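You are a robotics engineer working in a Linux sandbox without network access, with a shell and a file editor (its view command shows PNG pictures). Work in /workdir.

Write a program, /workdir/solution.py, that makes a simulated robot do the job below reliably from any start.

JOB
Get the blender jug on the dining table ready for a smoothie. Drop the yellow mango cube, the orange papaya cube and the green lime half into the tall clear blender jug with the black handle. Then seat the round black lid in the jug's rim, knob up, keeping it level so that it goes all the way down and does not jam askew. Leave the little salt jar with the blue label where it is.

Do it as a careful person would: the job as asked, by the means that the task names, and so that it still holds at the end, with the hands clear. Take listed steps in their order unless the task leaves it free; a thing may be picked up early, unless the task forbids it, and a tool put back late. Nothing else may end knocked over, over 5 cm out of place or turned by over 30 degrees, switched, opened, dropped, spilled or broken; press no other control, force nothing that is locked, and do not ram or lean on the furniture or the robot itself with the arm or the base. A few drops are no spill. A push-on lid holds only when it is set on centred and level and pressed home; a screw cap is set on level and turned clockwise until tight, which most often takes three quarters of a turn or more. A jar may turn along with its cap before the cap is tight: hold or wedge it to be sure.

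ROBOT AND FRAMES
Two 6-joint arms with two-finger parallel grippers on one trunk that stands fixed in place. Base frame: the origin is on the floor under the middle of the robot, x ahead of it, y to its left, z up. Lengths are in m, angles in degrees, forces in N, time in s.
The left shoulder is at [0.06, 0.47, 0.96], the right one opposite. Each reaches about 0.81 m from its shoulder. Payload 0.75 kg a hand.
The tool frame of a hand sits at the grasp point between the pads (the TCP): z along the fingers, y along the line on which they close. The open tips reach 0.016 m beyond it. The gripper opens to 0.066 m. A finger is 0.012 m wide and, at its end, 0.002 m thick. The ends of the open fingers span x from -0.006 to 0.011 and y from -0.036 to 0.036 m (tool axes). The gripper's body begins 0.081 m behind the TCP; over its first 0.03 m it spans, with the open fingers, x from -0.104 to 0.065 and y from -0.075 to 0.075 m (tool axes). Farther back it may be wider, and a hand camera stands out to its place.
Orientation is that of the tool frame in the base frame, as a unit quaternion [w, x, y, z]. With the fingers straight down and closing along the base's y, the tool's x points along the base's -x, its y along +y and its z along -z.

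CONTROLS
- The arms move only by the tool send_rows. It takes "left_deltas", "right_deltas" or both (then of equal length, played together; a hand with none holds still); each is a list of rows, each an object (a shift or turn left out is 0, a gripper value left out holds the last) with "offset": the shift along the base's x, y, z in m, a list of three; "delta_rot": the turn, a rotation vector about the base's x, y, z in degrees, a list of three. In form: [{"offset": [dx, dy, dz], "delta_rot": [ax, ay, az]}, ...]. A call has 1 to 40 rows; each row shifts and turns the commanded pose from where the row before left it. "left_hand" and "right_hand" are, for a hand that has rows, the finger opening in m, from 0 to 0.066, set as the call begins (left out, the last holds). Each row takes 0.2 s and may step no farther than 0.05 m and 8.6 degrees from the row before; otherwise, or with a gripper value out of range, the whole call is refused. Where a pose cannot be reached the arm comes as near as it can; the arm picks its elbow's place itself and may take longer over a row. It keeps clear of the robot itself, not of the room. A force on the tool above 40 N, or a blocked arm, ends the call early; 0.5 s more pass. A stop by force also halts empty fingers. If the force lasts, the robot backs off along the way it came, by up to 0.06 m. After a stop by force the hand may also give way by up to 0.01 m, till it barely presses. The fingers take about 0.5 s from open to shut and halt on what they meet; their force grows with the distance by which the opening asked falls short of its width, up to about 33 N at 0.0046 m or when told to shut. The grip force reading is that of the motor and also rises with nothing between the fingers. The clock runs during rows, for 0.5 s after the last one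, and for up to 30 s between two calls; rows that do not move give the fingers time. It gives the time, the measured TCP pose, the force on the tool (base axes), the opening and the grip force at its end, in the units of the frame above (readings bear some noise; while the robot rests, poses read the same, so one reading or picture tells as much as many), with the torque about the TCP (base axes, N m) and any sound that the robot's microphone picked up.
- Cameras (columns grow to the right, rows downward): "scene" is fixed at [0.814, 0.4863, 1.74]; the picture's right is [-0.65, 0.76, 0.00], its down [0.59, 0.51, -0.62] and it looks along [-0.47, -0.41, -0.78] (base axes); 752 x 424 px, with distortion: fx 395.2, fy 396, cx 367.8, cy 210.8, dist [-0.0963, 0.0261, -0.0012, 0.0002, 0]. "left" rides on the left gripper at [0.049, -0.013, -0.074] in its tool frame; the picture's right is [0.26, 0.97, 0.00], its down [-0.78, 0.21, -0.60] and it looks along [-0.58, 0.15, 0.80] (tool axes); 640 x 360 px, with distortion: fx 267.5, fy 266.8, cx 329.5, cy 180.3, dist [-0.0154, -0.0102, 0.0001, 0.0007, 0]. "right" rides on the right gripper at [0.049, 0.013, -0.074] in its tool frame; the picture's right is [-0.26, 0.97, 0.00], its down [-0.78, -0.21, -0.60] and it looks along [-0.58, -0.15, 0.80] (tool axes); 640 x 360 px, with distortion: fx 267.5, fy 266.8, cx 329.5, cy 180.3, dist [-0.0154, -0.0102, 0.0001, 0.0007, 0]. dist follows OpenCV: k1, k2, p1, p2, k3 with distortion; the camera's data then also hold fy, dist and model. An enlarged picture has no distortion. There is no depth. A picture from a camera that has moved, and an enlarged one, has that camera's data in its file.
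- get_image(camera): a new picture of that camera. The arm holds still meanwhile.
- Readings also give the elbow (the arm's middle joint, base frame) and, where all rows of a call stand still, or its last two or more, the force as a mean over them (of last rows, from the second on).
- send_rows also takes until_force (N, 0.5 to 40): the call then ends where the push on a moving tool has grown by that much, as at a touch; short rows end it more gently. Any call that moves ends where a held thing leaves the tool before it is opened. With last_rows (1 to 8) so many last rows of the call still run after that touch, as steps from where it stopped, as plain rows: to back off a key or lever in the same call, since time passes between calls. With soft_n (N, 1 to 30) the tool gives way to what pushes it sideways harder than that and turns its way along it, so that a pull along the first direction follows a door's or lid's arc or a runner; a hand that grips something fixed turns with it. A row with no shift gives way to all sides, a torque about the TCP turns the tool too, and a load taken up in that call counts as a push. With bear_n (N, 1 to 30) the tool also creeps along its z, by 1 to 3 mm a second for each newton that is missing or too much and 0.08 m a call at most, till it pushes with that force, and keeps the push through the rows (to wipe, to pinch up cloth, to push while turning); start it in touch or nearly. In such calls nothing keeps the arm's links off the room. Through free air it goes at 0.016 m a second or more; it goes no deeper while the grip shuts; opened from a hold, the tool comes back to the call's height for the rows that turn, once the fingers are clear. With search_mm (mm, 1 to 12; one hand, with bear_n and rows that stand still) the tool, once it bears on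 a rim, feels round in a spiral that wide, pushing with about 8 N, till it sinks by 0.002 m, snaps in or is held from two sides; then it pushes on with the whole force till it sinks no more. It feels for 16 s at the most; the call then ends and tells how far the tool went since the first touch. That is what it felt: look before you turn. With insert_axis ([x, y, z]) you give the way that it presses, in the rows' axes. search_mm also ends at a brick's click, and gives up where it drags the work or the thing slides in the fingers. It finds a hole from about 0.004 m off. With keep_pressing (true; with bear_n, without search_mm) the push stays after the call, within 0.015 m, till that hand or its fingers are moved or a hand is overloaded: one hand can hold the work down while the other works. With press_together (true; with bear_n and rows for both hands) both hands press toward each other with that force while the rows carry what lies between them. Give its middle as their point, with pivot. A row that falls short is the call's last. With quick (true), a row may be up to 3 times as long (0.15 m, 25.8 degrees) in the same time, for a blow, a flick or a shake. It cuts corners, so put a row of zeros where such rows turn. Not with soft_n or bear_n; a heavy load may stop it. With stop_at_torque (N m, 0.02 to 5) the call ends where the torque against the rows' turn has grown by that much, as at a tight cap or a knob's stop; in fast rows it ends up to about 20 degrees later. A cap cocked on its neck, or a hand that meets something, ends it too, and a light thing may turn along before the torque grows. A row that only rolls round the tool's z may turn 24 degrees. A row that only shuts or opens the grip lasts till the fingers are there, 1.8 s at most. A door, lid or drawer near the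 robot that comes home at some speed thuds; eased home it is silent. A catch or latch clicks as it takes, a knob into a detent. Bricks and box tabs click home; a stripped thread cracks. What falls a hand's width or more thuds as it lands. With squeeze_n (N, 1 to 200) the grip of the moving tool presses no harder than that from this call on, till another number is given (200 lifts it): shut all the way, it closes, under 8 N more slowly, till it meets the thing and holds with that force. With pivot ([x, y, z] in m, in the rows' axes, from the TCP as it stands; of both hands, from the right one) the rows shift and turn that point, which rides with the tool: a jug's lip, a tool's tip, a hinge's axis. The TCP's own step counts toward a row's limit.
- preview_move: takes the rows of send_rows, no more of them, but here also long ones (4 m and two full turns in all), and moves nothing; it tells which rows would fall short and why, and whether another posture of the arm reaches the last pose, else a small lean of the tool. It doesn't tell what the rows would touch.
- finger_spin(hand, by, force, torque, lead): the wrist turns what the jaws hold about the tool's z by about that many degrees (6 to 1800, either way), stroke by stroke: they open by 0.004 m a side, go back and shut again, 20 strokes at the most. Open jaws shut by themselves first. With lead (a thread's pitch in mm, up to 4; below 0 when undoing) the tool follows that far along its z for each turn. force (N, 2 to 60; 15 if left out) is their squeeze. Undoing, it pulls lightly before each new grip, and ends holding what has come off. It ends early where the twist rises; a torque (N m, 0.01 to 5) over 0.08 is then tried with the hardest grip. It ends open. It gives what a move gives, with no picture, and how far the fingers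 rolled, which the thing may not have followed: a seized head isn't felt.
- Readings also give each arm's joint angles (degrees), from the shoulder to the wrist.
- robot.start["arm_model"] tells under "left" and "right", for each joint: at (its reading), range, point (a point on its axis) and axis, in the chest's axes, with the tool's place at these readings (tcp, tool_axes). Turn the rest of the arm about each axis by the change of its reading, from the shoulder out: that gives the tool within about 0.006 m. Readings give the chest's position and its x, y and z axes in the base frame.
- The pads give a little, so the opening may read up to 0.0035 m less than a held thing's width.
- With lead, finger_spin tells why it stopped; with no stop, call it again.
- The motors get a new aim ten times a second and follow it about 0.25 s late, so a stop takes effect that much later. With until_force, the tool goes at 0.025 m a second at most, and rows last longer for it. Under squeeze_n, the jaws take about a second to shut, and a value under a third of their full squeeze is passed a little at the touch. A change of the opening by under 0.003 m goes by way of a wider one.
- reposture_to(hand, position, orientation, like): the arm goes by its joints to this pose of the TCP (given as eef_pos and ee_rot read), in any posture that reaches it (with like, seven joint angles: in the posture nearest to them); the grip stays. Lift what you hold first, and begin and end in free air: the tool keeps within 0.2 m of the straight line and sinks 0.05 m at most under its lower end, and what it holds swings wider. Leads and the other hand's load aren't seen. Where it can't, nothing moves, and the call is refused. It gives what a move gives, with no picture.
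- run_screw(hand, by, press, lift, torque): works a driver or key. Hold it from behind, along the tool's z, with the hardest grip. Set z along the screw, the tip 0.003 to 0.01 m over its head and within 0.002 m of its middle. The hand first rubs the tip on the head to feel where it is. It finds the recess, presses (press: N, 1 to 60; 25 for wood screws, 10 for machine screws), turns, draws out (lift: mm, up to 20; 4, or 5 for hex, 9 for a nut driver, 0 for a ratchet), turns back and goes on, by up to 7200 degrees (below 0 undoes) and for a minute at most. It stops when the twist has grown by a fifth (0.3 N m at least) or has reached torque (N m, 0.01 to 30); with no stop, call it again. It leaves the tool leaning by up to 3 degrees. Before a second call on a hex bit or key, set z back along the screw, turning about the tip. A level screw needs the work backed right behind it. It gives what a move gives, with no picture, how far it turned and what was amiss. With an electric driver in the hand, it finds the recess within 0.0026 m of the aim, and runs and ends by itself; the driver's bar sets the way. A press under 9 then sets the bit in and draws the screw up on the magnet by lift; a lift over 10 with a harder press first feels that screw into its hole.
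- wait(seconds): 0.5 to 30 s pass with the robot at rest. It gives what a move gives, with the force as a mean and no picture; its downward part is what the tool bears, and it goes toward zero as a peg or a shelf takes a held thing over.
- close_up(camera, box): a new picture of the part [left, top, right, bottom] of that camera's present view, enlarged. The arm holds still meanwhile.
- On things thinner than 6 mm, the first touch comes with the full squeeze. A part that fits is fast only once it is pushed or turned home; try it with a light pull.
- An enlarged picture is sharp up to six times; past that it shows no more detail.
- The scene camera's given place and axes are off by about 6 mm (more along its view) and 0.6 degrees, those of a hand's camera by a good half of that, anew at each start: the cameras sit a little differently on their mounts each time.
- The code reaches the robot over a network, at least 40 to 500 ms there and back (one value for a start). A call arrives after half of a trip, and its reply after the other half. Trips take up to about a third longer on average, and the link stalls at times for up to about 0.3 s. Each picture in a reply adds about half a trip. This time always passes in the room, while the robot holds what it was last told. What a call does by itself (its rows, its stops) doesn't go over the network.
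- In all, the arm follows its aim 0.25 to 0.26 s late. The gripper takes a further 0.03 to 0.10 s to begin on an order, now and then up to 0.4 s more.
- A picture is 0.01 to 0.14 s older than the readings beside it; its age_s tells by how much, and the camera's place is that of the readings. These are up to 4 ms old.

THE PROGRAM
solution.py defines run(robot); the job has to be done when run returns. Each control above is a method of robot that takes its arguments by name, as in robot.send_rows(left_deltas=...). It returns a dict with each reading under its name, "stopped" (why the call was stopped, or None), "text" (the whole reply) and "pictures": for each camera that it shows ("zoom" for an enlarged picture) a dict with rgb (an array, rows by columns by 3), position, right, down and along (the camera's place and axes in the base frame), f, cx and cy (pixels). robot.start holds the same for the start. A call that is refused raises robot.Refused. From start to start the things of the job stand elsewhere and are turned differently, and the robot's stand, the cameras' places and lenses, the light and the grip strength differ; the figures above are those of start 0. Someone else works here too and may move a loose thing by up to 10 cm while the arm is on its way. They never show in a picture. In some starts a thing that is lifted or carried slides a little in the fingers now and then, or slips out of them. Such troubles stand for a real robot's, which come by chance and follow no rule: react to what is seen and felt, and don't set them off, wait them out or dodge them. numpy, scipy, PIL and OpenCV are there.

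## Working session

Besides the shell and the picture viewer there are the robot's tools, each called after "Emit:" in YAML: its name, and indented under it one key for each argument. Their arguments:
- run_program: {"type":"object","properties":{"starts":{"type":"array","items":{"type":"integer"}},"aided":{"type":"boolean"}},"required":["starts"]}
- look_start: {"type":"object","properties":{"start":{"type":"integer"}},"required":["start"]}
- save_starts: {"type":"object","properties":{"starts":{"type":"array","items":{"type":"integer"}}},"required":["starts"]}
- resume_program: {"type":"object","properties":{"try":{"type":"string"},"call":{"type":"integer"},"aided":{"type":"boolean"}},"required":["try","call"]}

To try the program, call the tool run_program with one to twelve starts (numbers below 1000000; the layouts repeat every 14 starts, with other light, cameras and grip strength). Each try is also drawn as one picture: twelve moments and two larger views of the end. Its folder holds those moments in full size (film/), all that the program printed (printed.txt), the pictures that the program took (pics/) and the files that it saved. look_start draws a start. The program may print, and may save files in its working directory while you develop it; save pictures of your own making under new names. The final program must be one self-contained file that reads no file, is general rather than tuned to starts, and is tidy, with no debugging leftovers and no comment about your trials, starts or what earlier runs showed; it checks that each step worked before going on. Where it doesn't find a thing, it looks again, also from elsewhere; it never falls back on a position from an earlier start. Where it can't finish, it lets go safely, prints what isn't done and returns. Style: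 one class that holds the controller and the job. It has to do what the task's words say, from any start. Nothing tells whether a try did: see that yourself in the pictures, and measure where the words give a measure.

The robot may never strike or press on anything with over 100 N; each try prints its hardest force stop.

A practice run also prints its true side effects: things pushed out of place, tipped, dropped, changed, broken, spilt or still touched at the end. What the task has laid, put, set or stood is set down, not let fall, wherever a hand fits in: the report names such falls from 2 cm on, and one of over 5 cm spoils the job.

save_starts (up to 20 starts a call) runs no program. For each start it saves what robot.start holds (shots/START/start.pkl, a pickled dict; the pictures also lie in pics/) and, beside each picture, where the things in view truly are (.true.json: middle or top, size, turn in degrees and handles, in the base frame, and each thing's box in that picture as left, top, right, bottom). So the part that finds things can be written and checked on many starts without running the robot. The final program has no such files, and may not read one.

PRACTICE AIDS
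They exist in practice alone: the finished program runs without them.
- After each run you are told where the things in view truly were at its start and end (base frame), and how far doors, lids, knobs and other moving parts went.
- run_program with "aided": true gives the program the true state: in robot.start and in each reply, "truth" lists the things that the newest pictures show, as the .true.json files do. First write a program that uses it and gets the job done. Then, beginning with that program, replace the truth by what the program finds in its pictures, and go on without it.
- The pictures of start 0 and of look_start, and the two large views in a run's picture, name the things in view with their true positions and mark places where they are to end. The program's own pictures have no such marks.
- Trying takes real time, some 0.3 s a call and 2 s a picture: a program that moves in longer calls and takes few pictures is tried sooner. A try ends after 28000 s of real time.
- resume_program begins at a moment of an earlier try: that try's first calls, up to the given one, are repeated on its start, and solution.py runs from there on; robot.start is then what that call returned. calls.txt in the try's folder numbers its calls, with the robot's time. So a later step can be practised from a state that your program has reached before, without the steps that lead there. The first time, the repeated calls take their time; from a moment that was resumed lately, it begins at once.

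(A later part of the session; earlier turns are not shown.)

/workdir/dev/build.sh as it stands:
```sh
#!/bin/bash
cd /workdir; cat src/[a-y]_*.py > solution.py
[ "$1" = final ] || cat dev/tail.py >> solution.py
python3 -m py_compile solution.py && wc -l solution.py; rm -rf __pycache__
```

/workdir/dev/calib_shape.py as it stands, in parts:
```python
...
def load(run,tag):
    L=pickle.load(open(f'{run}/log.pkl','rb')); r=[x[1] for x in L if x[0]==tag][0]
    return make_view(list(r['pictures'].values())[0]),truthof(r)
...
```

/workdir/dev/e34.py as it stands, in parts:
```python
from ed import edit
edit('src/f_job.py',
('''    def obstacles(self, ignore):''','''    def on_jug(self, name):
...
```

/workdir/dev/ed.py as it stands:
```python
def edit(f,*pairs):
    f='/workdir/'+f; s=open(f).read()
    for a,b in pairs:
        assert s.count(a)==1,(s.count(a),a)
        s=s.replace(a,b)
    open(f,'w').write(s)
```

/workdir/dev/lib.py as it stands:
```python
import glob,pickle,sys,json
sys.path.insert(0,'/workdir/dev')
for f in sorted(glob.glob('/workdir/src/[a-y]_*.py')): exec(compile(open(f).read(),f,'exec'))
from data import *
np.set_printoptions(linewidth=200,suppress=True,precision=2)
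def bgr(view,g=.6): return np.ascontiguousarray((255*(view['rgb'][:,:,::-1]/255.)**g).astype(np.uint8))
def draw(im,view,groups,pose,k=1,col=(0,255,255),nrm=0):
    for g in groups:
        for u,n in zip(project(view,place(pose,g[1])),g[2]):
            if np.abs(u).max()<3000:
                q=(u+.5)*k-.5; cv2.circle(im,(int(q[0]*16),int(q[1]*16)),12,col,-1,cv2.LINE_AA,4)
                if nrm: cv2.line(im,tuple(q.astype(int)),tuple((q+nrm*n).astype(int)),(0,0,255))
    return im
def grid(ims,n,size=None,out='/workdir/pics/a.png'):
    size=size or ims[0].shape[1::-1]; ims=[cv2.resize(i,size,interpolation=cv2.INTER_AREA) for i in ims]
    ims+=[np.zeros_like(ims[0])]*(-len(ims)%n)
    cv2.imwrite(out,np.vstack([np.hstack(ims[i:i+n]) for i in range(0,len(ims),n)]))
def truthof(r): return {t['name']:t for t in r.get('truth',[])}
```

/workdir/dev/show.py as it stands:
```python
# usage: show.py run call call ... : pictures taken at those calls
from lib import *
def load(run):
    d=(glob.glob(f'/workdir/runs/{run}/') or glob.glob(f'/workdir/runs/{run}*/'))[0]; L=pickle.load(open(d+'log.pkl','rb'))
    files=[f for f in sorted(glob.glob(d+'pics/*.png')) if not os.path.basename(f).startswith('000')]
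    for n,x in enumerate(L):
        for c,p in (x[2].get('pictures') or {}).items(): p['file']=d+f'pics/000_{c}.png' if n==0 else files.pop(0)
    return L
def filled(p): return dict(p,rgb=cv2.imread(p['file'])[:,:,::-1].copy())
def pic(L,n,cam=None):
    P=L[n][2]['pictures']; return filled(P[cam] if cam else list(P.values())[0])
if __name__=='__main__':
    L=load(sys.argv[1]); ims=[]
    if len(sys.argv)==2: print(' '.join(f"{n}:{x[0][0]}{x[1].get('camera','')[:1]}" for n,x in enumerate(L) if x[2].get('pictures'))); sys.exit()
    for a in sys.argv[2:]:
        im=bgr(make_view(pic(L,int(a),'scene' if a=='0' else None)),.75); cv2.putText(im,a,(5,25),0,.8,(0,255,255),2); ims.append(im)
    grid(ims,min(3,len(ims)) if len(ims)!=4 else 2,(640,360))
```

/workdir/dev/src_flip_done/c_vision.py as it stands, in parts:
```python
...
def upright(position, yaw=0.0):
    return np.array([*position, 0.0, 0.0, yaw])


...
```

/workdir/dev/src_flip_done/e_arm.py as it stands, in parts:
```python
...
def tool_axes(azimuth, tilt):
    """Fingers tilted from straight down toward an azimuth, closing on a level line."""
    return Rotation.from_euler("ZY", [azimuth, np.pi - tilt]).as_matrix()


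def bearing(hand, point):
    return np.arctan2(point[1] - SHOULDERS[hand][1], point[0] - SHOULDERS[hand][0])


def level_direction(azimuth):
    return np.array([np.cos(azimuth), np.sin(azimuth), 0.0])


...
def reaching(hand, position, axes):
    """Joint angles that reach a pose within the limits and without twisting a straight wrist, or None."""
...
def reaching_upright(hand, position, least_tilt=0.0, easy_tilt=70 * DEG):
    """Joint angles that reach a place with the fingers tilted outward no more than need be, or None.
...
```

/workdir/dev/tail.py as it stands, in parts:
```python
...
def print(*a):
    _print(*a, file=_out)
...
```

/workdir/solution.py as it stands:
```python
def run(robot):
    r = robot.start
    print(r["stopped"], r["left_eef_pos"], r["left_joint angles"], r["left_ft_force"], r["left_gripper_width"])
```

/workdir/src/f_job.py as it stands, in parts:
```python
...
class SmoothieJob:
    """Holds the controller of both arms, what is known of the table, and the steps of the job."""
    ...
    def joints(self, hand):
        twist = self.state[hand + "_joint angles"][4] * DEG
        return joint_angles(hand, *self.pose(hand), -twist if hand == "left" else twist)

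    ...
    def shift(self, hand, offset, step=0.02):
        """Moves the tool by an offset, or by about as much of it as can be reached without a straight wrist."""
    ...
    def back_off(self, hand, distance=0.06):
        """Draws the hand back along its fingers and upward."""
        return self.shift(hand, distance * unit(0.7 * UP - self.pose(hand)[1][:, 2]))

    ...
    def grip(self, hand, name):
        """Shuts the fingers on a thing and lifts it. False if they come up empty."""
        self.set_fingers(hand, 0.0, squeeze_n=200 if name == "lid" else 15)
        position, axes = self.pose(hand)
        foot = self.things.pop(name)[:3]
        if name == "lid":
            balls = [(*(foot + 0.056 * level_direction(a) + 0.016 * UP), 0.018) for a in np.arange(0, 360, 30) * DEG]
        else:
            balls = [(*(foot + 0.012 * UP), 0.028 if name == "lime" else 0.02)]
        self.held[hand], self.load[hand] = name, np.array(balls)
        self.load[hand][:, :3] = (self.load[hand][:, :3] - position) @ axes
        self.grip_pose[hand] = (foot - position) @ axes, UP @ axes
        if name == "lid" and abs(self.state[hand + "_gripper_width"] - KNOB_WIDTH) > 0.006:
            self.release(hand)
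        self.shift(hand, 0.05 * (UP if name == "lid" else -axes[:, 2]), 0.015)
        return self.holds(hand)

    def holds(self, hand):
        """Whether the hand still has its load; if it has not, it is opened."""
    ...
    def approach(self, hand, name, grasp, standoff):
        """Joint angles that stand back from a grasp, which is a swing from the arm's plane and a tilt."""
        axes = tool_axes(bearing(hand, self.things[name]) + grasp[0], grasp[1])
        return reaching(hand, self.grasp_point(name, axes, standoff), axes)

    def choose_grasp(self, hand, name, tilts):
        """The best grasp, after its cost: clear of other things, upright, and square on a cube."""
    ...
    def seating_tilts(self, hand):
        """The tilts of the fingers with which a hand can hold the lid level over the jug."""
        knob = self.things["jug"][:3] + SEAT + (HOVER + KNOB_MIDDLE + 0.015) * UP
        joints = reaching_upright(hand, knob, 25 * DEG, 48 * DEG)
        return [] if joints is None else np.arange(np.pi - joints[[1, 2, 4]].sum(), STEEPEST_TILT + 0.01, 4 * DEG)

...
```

```bash
cd /workdir; cp dev/final_036.py solution.py; cat > dev/t40.py <<'EOF'
import glob,pickle,numpy as np,collections
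# radial force reading against elbow angle, in calls that ended in free air
by=collections.defaultdict(list); mins=collections.defaultdict(list)
for d in sorted(glob.glob('runs/02[2-6]_start1??/')+glob.glob('runs/03[5-9]_start1??/')):
    try: L=pickle.load(open(d+'log.pkl','rb'))
    except: continue
    s=int(d[14:-1]); worst=[]; lo={}
    for n,(nm,kw,r) in enumerate(L):
        for h,sy in (('left',.47),('right',-.47)):
            if h+'_deltas' in kw:
                e=r[h+'_joint angles'][3]; p=np.array(r[h+'_eef_pos']); f=np.array(r[h+'_ft_force'])
                if e<75: worst.append(np.linalg.norm(f[:2])*np.sin(np.radians(e-11.3)))
                if e<50:
                    w=r[h+'_gripper_width']; k=('high' if p[2]>1.0 else 'low')+h[0]+('-open' if w>.06 else '-lid' if abs(w-.05)<.003 and r[h+'_finger_force']>20 else '-fruit')
                    lo[k]=min(lo.get(k,99),e)
    mins[s%14].append((s,round(np.percentile(worst,95),1) if worst else 0,lo))
for k in sorted(mins): print(k,[ (s,float(w)) for s,w,_ in mins[k]], mins[k][-1][2])
EOF
python3 dev/t40.py
```

```text
0 [(126, 20.3), (140, 19.7)] {'highl-fruit': 48.0, 'highl-open': 36.4, 'lowl-lid': 47.1}
1 [(127, 20.3), (141, 19.2)] {}
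2 [(128, 19.1), (142, 19.1)] {'highl-open': 47.8, 'highl-fruit': 47.9, 'highr-lid': 34.4, 'highr-open': 49.7}
3 [(129, 19.6), (143, 20.0)] {'highl-open': 40.0, 'highl-fruit': 47.9}
4 [(130, 17.4), (144, 15.6)] {'highl-open': 41.4, 'lowl-open': 47.4, 'highl-fruit': 48.2}
5 [(131, 21.2), (145, 20.0), (159, 19.7)] {'lowl-open': 41.5, 'lowl-lid': 37.2, 'highr-open': 48.3}
6 [(132, 20.2), (146, 20.1)] {'highl-fruit': 45.7, 'highl-open': 37.6}
7 [(133, 20.5), (147, 19.8)] {'highl-fruit': 37.7, 'highl-open': 33.9, 'highr-lid': 39.7}
8 [(134, 16.7)] {'highr-fruit': 47.3, 'highr-open': 47.4}
9 [(135, 17.4)] {'highl-fruit': 47.5, 'highl-open': 39.4}
10 [(136, 20.5)] {'highl-fruit': 48.8, 'highl-open': 36.1}
11 [(137, 18.3)] {'highl-fruit': 48.9, 'highl-open': 46.0}
12 [(124, 18.9), (138, 20.0)] {'highr-lid': 48.0}
13 [(125, 18.1), (139, 18.4)] {'highl-open': 36.9, 'lowl-open': 38.2, 'highl-fruit': 49.2, 'lowl-lid': 46.4}
```

```bash
cd /workdir; python3 - <<'EOF'
import pickle,glob,numpy as np
for d in ('035_start142','035_start147'):
    L=pickle.load(open(f'runs/{d}/log.pkl','rb')); print(d)
    for n,(nm,kw,r) in enumerate(L):
        for h in ('left','right'):
            if h+'_deltas' in kw and r[h+'_joint angles'][3]<44:
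                j=r[h+'_joint angles']; print('  ',n,h[0],len(kw[h+'_deltas']),'z',r[h+'_eef_pos'][2],'sh',j[1],'el',j[3],'tilt',round(180-j[1]-j[3]-j[5]),'F',round(np.linalg.norm(r[h+'_ft_force'])),'w',r[h+'_gripper_width'])
EOF
```

```text
035_start142
   104 r 24 z 1.1012 sh 38.6 el 38.2 tilt 51 F 33 w 0.0503
   105 r 2 z 1.1038 sh 39.3 el 36.1 tilt 51 F 33 w 0.0503
   108 r 3 z 1.114 sh 39.4 el 34.4 tilt 51 F 6 w 0.0503
   109 r 2 z 1.0992 sh 39.5 el 36.2 tilt 50 F 22 w 0.0503
   110 r 2 z 1.1044 sh 39.2 el 36.1 tilt 51 F 38 w 0.0503
   111 r 2 z 1.1086 sh 38.9 el 36.4 tilt 52 F 11 w 0.0503
   123 r 2 z 1.0828 sh 37.4 el 43.8 tilt 51 F 31 w 0.0503
035_start147
   20 l 16 z 1.0978 sh 45.1 el 37.7 tilt 70 F 30 w 0.027
   26 l 6 z 1.1156 sh 44.4 el 35.9 tilt 70 F 22 w 0.0662
   44 l 18 z 1.09 sh 45.0 el 39.1 tilt 69 F 29 w 0.0243
   45 l 2 z 1.1023 sh 44.1 el 39.1 tilt 70 F 9 w 0.0243
   50 l 6 z 1.1126 sh 45.6 el 33.9 tilt 70 F 30 w 0.0655
   81 l 25 z 1.0857 sh 43.2 el 43.1 tilt 69 F 32 w 0.0486
   82 l 2 z 1.0898 sh 42.8 el 43.3 tilt 69 F 36 w 0.0486
   83 l 2 z 1.1024 sh 41.7 el 43.4 tilt 70 F 35 w 0.0486
   88 l 5 z 1.1031 sh 43.2 el 39.1 tilt 68 F 32 w 0.066
   110 r 23 z 1.0959 sh 38.5 el 41.1 tilt 55 F 34 w 0.0495
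   111 r 2 z 1.0979 sh 38.5 el 40.8 tilt 55 F 14 w 0.0495
   112 r 2 z 1.1038 sh 38.5 el 39.7 tilt 55 F 11 w 0.0495
```

```bash
cd /workdir/dev; cat > t41.py <<'EOF'
from show import *
lay={0:(.504,.065,151,.39,-.173),1:(.434,.058,-176,.428,-.214),2:(.469,.075,159,.43,-.185),3:(.528,-.008,129,.488,-.231),4:(.459,.043,94,.421,-.262),5:(.48,.12,-157,.366,-.21),6:(.52,-.019,-177,.505,-.218),7:(.595,-.005,98,.406,-.207),8:(.483,.059,1,.452,-.208),9:(.438,.029,101,.452,-.251),10:(.566,.046,-5,.359,-.081),11:(.469,-.005,-55,.469,-.246),12:(.432,.076,-178,.412,-.133),13:(.616,.07,-39,.382,-.204)}
L=load('035_start136')
class R: start=L[-1][2] if 'left_eef_pos' in L[-1][2] else [x[2] for x in L if 'left_eef_pos' in x[2]][-1]
for k,(x,y,a,lx,ly) in lay.items():
    out=f'{k:2d}'
    for easy in (48,54,58):
        j=SmoothieJob(R); j.things={'jug':upright(np.array([x,y,TABLE])-.0253*level_direction(a*DEG)),'lid':upright([lx,ly,TABLE])}; j.handle=np.array([(a+180)*DEG])
        def st(hand):
            knob = j.things["jug"][:3] + SEAT + (HOVER + KNOB_MIDDLE + 0.015) * UP
            q = reaching_upright(hand, knob, 25 * DEG, easy * DEG)
            return [] if q is None else np.arange(np.pi - q[[1, 2, 4]].sum(), STEEPEST_TILT + 0.01, 4 * DEG)
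        g={h:j.choose_grasp(h,'lid',st(h)) for h in HANDS}; h=min(HANDS,key=lambda h:g[h][0])
        if g[h][1] is None: out+=' | indirect'+' '*26; continue
        sw,t=g[h][1]; q=j.approach(h,'lid',g[h][1],0); knob=j.things["jug"][:3] + SEAT + (HOVER + KNOB_MIDDLE+.008) * UP
        s=reaching(h,knob,tool_axes(bearing(h,knob),t)); out+=f' | {h[0]} tilt {t/DEG:.0f} grasp el {q[2]/DEG:3.0f} wr {q[4]/DEG:3.0f} seat el {s[2]/DEG:3.0f}'
    print(out)
EOF
python3 t41.py; cd ..; grep -h "look_closely . lid" runs/035_start1*/trace.txt runs/02[2-6]_start1??/trace.txt | awk '{for(i=1;i<=NF;i++) if($i=="tilt"){t=$(i+1)}; if($0~/NOT SEEN/) print "NS after",lt; else lt=t}' | sort | uniq -c
```

```text
 0 | l tilt 47 grasp el  49 wr  28 seat el  59 | l tilt 47 grasp el  49 wr  28 seat el  59 | l tilt 47 grasp el  49 wr  28 seat el  59
 1 | r tilt 53 grasp el 135 wr -21 seat el  53 | r tilt 53 grasp el 135 wr -21 seat el  53 | r tilt 53 grasp el 135 wr -21 seat el  53
 2 | r tilt 53 grasp el 131 wr -19 seat el  38 | r tilt 55 grasp el 132 wr -23 seat el  43 | r tilt 59 grasp el 134 wr -30 seat el  50
 3 | r tilt 53 grasp el 126 wr -17 seat el  56 | r tilt 55 grasp el 127 wr -21 seat el  59 | r tilt 55 grasp el 127 wr -21 seat el  59
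 4 | r tilt 53 grasp el 142 wr -24 seat el  66 | r tilt 53 grasp el 142 wr -24 seat el  66 | r tilt 53 grasp el 142 wr -24 seat el  66
 5 | l tilt 51 grasp el  41 wr  27 seat el  86 | l tilt 51 grasp el  41 wr  27 seat el  86 | l tilt 51 grasp el  41 wr  27 seat el  86
 6 | r tilt 53 grasp el 122 wr -15 seat el  53 | r tilt 53 grasp el 122 wr -15 seat el  53 | r tilt 53 grasp el 122 wr -15 seat el  53
 7 | r tilt 55 grasp el 139 wr -26 seat el  38 | r tilt 55 grasp el 139 wr -26 seat el  38 | r tilt 59 grasp el 141 wr -34 seat el  46
 8 | r tilt 53 grasp el 130 wr -19 seat el  53 | r tilt 55 grasp el 132 wr -23 seat el  57 | r tilt 55 grasp el 132 wr -23 seat el  57
 9 | r tilt 55 grasp el 136 wr -25 seat el  75 | r tilt 55 grasp el 136 wr -25 seat el  75 | r tilt 55 grasp el 136 wr -25 seat el  75
10 | l tilt 47 grasp el  87 wr   9 seat el  53 | l tilt 47 grasp el  87 wr   9 seat el  53 | l tilt 47 grasp el  87 wr   9 seat el  53
11 | r tilt 55 grasp el 133 wr -23 seat el  70 | r tilt 55 grasp el 133 wr -23 seat el  70 | r tilt 55 grasp el 133 wr -23 seat el  70
12 | r tilt 53 grasp el 127 wr -17 seat el  46 | r tilt 55 grasp el 128 wr -21 seat el  50 | r tilt 57 grasp el 129 wr -24 seat el  53
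13 | l tilt 53 grasp el  44 wr  23 seat el  54 | l tilt 51 grasp el  40 wr  27 seat el  51 | l tilt 51 grasp el  40 wr  27 seat el  51
      1 NS after 53
      1 NS after 55
```

```bash
cd /workdir/dev; cat > t42.py <<'EOF'
from show import *
import re
L=load('035_start136')
class R: start=[x[2] for x in L if 'left_eef_pos' in x[2]][-1]
lay={0:(.504,.065,151,.39,-.173),2:(.469,.075,159,.43,-.185),5:(.48,.12,-157,.366,-.21),7:(.595,-.005,98,.406,-.207),13:(.616,.07,-39,.382,-.204)}
fr={0:(.594,.301,77),3:(.557,.324,177),4:(.618,.351,164),7:(.606,.314,-27),9:(.597,.153,-128),13:(.636,.36,-100),12:(.56,.244,-168)}
s0=strain
for w in (0.4,0.8,1.2):
    strain=lambda q: s0(q)*w/0.4
    out=f'w{w}'
    for k,(x,y,a,lx,ly) in lay.items():
        j=SmoothieJob(R); j.things={'jug':upright(np.array([x,y,TABLE])-.0253*level_direction(a*DEG)),'lid':upright([lx,ly,TABLE])}; j.handle=np.array([(a+180)*DEG])
        def st(hand):
            knob = j.things["jug"][:3] + SEAT + (HOVER + KNOB_MIDDLE + 0.015) * UP
            q = reaching_upright(hand, knob, 25 * DEG, 54 * DEG)
            return [] if q is None else np.arange(np.pi - q[[1, 2, 4]].sum(), STEEPEST_TILT + 0.01, 4 * DEG)
        g={h:j.choose_grasp(h,'lid',st(h)) for h in HANDS}; h=min(HANDS,key=lambda h:g[h][0])
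        q=j.approach(h,'lid',g[h][1],0); out+=f' | {k}: {h[0]} t{g[h][1][1]/DEG:.0f} el{q[2]/DEG:.0f} wr13 {j.approach(h,"lid",g[h][1],.12)[4]/DEG:.0f}'
    print(out); out='    '
    for k,(x,y,a) in fr.items():
        j=SmoothieJob(R); j.things={'papaya':upright([x,y,TABLE],a*DEG)}
        g=j.choose_grasp('left','papaya',np.arange(0,51,5)*DEG)[1]; out+=f' | {k}: sw{g[0]/DEG:.0f} t{g[1]/DEG:.0f} el{j.approach("left","papaya",g,0)[2]/DEG:.0f}'
    print(out)
EOF
python3 t42.py
```

```text
w0.4 | 0: l t47 el49 wr13 18 | 2: r t55 el132 wr13 -18 | 5: l t51 el41 wr13 12 | 7: r t55 el139 wr13 -17 | 13: l t51 el40 wr13 12
     | 0: sw7 t0 el52 | 3: sw15 t0 el70 | 4: sw0 t0 el46 | 7: sw-7 t0 el47 | 9: sw-7 t15 el46 | 13: sw0 t5 el47 | 12: sw38 t0 el58
w0.8 | 0: l t47 el49 wr13 18 | 2: r t55 el132 wr13 -18 | 5: l t51 el41 wr13 12 | 7: r t55 el139 wr13 -17 | 13: l t51 el40 wr13 12
     | 0: sw7 t0 el52 | 3: sw15 t0 el70 | 4: sw0 t0 el46 | 7: sw-7 t0 el47 | 9: sw-7 t15 el46 | 13: sw0 t5 el47 | 12: sw38 t0 el58
w1.2 | 0: l t47 el49 wr13 18 | 2: r t55 el132 wr13 -18 | 5: l t51 el41 wr13 12 | 7: r t55 el139 wr13 -17 | 13: l t51 el40 wr13 12
     | 0: sw7 t0 el52 | 3: sw15 t0 el70 | 4: sw0 t0 el46 | 7: sw-7 t0 el47 | 9: sw-7 t15 el46 | 13: sw0 t5 el47 | 12: sw38 t0 el58
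```

```bash
cd /workdir/dev; sed -i 's/^    strain=lambda q/    import lib; lib.strain=lambda q/' t42.py; python3 t42.py
```

```text
w0.4 | 0: l t47 el49 wr13 18 | 2: r t55 el132 wr13 -18 | 5: l t51 el41 wr13 12 | 7: r t55 el139 wr13 -17 | 13: l t51 el40 wr13 12
     | 0: sw7 t0 el52 | 3: sw15 t0 el70 | 4: sw0 t0 el46 | 7: sw-7 t0 el47 | 9: sw-7 t15 el46 | 13: sw0 t5 el47 | 12: sw38 t0 el58
w0.8 | 0: l t47 el49 wr13 18 | 2: r t55 el132 wr13 -18 | 5: l t51 el41 wr13 12 | 7: r t55 el139 wr13 -17 | 13: l t55 el47 wr13 4
     | 0: sw7 t0 el52 | 3: sw15 t0 el70 | 4: sw0 t5 el56 | 7: sw-7 t0 el47 | 9: sw-7 t15 el46 | 13: sw0 t5 el47 | 12: sw38 t0 el58
w1.2 | 0: l t47 el49 wr13 18 | 2: r t55 el132 wr13 -18 | 5: l t55 el48 wr13 4 | 7: r t55 el139 wr13 -17 | 13: l t59 el52 wr13 -5
     | 0: sw7 t0 el52 | 3: sw15 t0 el70 | 4: sw0 t5 el56 | 7: sw-7 t5 el57 | 9: sw-7 t15 el46 | 13: sw0 t5 el47 | 12: sw38 t0 el58
```

```bash
cd /workdir/dev; python3 - <<'EOF'
from ed import edit
edit('src/f_job.py',
('''        self.shift(hand, 0.05 * (UP if name == "lid" else -axes[:, 2]), 0.015)
        return self.holds(hand)
''','''        if name == "lid" and foot[2] < TABLE + 0.1 and self.joints(hand)[2] < EASY_ELBOW:
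            self.back_off(hand)  # straight up would stretch the arm further
        else:
            self.shift(hand, 0.05 * (UP if name == "lid" else -axes[:, 2]), 0.015)
        return self.holds(hand)
'''),
('reaching_upright(hand, knob, 25 * DEG, 48 * DEG)','reaching_upright(hand, knob, 25 * DEG, 53 * DEG)'))
EOF
./build.sh
```

```text
1588 solution.py
```

Emit:
run_program:
  starts: [173,187,201,167,181,170,184,166,171,162]

```text
start 173: the program ran to its end; ended at 194 s after 128 calls; force stops 0; side effects: none; picture: runs/039_start173/film.png
truly, at the start (base frame, m): mango chunk middle [0.423, 0.385, 0.831], turned 76.0 degrees; blender jug middle [0.48, 0.12, 0.923], turned -157.0 degrees; papaya chunk middle [0.477, 0.292, 0.831], turned -82.0 degrees; lime half middle [0.319, 0.434, 0.833], turned -112.0 degrees; blender lid middle [0.366, -0.21, 0.839], turned 15.0 degrees
truly, at the end (base frame, m): mango chunk middle [0.531, 0.115, 0.858], turned 66.0 degrees; blender jug middle [0.48, 0.12, 0.923], turned -157.0 degrees; papaya chunk middle [0.497, 0.097, 0.86], turned 80.0 degrees; lime half middle [0.479, 0.158, 0.868], turned -140.0 degrees; blender lid middle [0.502, 0.129, 1.032], turned 43.0 degrees
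The lid is seated.
pictures 52 calls 128 time 194.2

start 187: the program ran to its end; ended at 181 s after 111 calls; force stops 0; side effects: none; picture: runs/039_start187/film.png
truly, at the start (base frame, m): mango chunk middle [0.423, 0.385, 0.831], turned 76.0 degrees; blender jug middle [0.48, 0.12, 0.923], turned -157.0 degrees; papaya chunk middle [0.477, 0.292, 0.831], turned -82.0 degrees; lime half middle [0.319, 0.434, 0.833], turned -112.0 degrees; blender lid middle [0.366, -0.21, 0.839], turned 15.0 degrees
truly, at the end (base frame, m): mango chunk middle [0.519, 0.158, 0.858], turned 60.0 degrees; blender jug middle [0.48, 0.12, 0.923], turned -157.0 degrees; papaya chunk middle [0.468, 0.138, 0.86], turned 2.0 degrees; lime half middle [0.528, 0.117, 0.87], turned 166.0 degrees; blender lid middle [0.502, 0.127, 1.032], turned 43.0 degrees
The lid is seated.
pictures 52 calls 111 time 180.7

start 201: the program ran to its end; ended at 210 s after 128 calls; force stops 0; side effects: none; picture: runs/039_start201/film.png
truly, at the start (base frame, m): mango chunk middle [0.423, 0.385, 0.831], turned 76.0 degrees; blender jug middle [0.48, 0.12, 0.923], turned -157.0 degrees; papaya chunk middle [0.477, 0.292, 0.831], turned -82.0 degrees; lime half middle [0.319, 0.434, 0.833], turned -112.0 degrees; blender lid middle [0.366, -0.21, 0.839], turned 15.0 degrees
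truly, at the end (base frame, m): mango chunk middle [0.509, 0.097, 0.858], turned 10.0 degrees; blender jug middle [0.48, 0.12, 0.923], turned -157.0 degrees; papaya chunk middle [0.503, 0.163, 0.859], turned -15.0 degrees; lime half middle [0.489, 0.131, 0.873], turned -156.0 degrees; blender lid middle [0.503, 0.129, 1.032], turned 41.0 degrees
The lid is seated.
pictures 53 calls 128 time 209.8

start 167: the program ran to its end; ended at 231 s after 150 calls; force stops 0; side effects: none; picture: runs/039_start167/film.png
truly, at the start (base frame, m): mango chunk middle [0.37, 0.374, 0.831], turned -138.0 degrees; blender jug middle [0.616, 0.07, 0.923], turned -39.0 degrees; papaya chunk middle [0.636, 0.36, 0.831], turned -100.0 degrees; lime half middle [0.295, 0.409, 0.833], turned -143.0 degrees; blender lid middle [0.382, -0.204, 0.839], turned -30.0 degrees
truly, at the end (base frame, m): mango chunk middle [0.628, 0.092, 0.86], turned -161.0 degrees; blender jug middle [0.616, 0.07, 0.923], turned -39.0 degrees; papaya chunk middle [0.575, 0.113, 0.858], turned 34.0 degrees; lime half middle [0.607, 0.051, 0.871], turned -165.0 degrees; blender lid middle [0.599, 0.084, 1.032], turned -3.0 degrees
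[ 96 t138.0] look_closely l lid NOT SEEN 0.50 102
[ 96 t138.0] take lid FAILED
The lid is seated.
pictures 58 calls 150 time 230.8

start 181: the program ran to its end; ended at 273 s after 179 calls; force stops 0; side effects: none; picture: runs/039_start181/film.png
truly, at the start (base frame, m): mango chunk middle [0.37, 0.374, 0.831], turned -138.0 degrees; blender jug middle [0.616, 0.07, 0.923], turned -39.0 degrees; papaya chunk middle [0.636, 0.36, 0.831], turned -100.0 degrees; lime half middle [0.295, 0.409, 0.833], turned -143.0 degrees; blender lid middle [0.382, -0.204, 0.839], turned -30.0 degrees
truly, at the end (base frame, m): mango chunk middle [0.619, 0.11, 0.858], turned 47.0 degrees; blender jug middle [0.616, 0.07, 0.923], turned -39.0 degrees; papaya chunk middle [0.588, 0.057, 0.86], turned -64.0 degrees; lime half middle [0.578, 0.115, 0.868], turned 153.0 degrees; blender lid middle [0.597, 0.085, 1.032], turned -2.0 degrees
[113 t160.7] take lid FAILED
The lid is seated.
pictures 68 calls 179 time 272.8

start 170: the program ran to its end; ended at 279 s after 141 calls; force stops 0; side effects: none; picture: runs/039_start170/film.png
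truly, at the start (base frame, m): mango chunk middle [0.402, 0.282, 0.831], turned 124.0 degrees; blender jug middle [0.469, 0.075, 0.923], turned 159.0 degrees; papaya chunk middle [0.498, 0.241, 0.831], turned -53.0 degrees; lime half middle [0.376, 0.42, 0.833], turned 57.0 degrees; blender lid middle [0.43, -0.185, 0.839], turned 106.0 degrees
truly, at the end (base frame, m): mango chunk middle [0.523, 0.048, 0.86], turned -39.0 degrees; blender jug middle [0.469, 0.075, 0.923], turned 159.0 degrees; papaya chunk middle [0.472, 0.04, 0.86], turned -128.0 degrees; lime half middle [0.482, 0.087, 0.864], turned -21.0 degrees; blender lid middle [0.492, 0.064, 1.032], turned 118.0 degrees
   !! call 67 STOPPED stopped in row 8 (left hand): the held thing left the tool; the commanded pose is now the measured one
[ 67 t133.4] move l ok=False calls 1 at (403.7 437.6 920.7) err (-83.4 366.1 -179.3)
The lid is seated.
pictures 59 calls 141 time 278.6

start 184: the program ran to its end; ended at 214 s after 123 calls; force stops 0; side effects: none; picture: runs/039_start184/film.png
truly, at the start (base frame, m): mango chunk middle [0.402, 0.282, 0.831], turned 124.0 degrees; blender jug middle [0.469, 0.075, 0.923], turned 159.0 degrees; papaya chunk middle [0.498, 0.241, 0.831], turned -53.0 degrees; lime half middle [0.376, 0.42, 0.833], turned 57.0 degrees; blender lid middle [0.43, -0.185, 0.839], turned 106.0 degrees
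truly, at the end (base frame, m): mango chunk middle [0.472, 0.041, 0.859], turned 141.0 degrees; blender jug middle [0.469, 0.075, 0.923], turned 159.0 degrees; papaya chunk middle [0.493, 0.094, 0.86], turned -14.0 degrees; lime half middle [0.489, 0.062, 0.885], turned 32.0 degrees; blender lid middle [0.491, 0.066, 1.032], turned 118.0 degrees
The lid is seated.
pictures 51 calls 123 time 214.3

start 166: the program ran to its end; ended at 202 s after 120 calls; force stops 0; side effects: none; picture: runs/039_start166/film.png
truly, at the start (base frame, m): mango chunk middle [0.411, 0.274, 0.831], turned -39.0 degrees; blender jug middle [0.432, 0.076, 0.923], turned -178.0 degrees; papaya chunk middle [0.56, 0.244, 0.831], turned -168.0 degrees; lime half middle [0.41, 0.397, 0.833], turned -14.0 degrees; blender lid middle [0.412, -0.133, 0.839], turned 121.0 degrees
truly, at the end (base frame, m): mango chunk middle [0.444, 0.046, 0.858], turned 158.0 degrees; blender jug middle [0.432, 0.076, 0.923], turned -178.0 degrees; papaya chunk middle [0.486, 0.057, 0.86], turned -26.0 degrees; lime half middle [0.448, 0.095, 0.863], turned -63.0 degrees; blender lid middle [0.454, 0.075, 1.032], turned 128.0 degrees
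The lid is seated.
pictures 52 calls 120 time 202.3

start 171: the program ran to its end; ended at 197 s after 119 calls; force stops 0; side effects: none; picture: runs/039_start171/film.png
truly, at the start (base frame, m): mango chunk middle [0.452, 0.163, 0.831], turned 110.0 degrees; blender jug middle [0.528, -0.008, 0.923], turned 129.0 degrees; papaya chunk middle [0.557, 0.324, 0.831], turned 177.0 degrees; lime half middle [0.37, 0.401, 0.833], turned -126.0 degrees; blender lid middle [0.488, -0.231, 0.839], turned -95.0 degrees
truly, at the end (base frame, m): mango chunk middle [0.55, -0.059, 0.858], turned -168.0 degrees; blender jug middle [0.528, -0.008, 0.923], turned 129.0 degrees; papaya chunk middle [0.512, -0.02, 0.858], turned 167.0 degrees; lime half middle [0.564, -0.014, 0.863], turned -157.0 degrees; blender lid middle [0.544, -0.029, 1.032], turned -82.0 degrees
The lid is seated.
pictures 52 calls 119 time 197.1

start 162: the program ran to its end; ended at 185 s after 107 calls; force stops 0; side effects: none; picture: runs/039_start162/film.png
truly, at the start (base frame, m): mango chunk middle [0.336, 0.22, 0.831], turned 102.0 degrees; blender jug middle [0.483, 0.059, 0.923], turned 1.0 degrees; papaya chunk middle [0.539, 0.313, 0.831], turned 140.0 degrees; lime half middle [0.318, 0.39, 0.833], turned -172.0 degrees; blender lid middle [0.452, -0.208, 0.839], turned -102.0 degrees
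truly, at the end (base frame, m): mango chunk middle [0.471, 0.09, 0.858], turned 154.0 degrees; blender jug middle [0.483, 0.059, 0.923], turned 1.0 degrees; papaya chunk middle [0.472, 0.029, 0.858], turned 113.0 degrees; lime half middle [0.435, 0.061, 0.863], turned 131.0 degrees; blender lid middle [0.456, 0.058, 1.032], turned -84.0 degrees
The lid is seated.
pictures 47 calls 107 time 185.2
```

```bash
cd /workdir && ls && cat dev/build.sh && wc -l src/*.py && ls runs | tail -15
```

```text
dev
pics
runs
shots
solution.py
src
start0
#!/bin/bash
cd /workdir; cat src/[a-y]_*.py > solution.py
[ "$1" = final ] || cat dev/tail.py >> solution.py
python3 -m py_compile solution.py && wc -l solution.py; rm -rf __pycache__
   25 src/a_head.py
   39 src/b_shapes.py
  218 src/c_vision.py
  166 src/d_find.py
  123 src/e_arm.py
  920 src/f_job.py
 1491 total
036_start157
036_start158
036_start159
037_start159
038_start159
039_start162
039_start166
039_start167
039_start170
039_start171
039_start173
039_start181
039_start184
039_start187
039_start201
```

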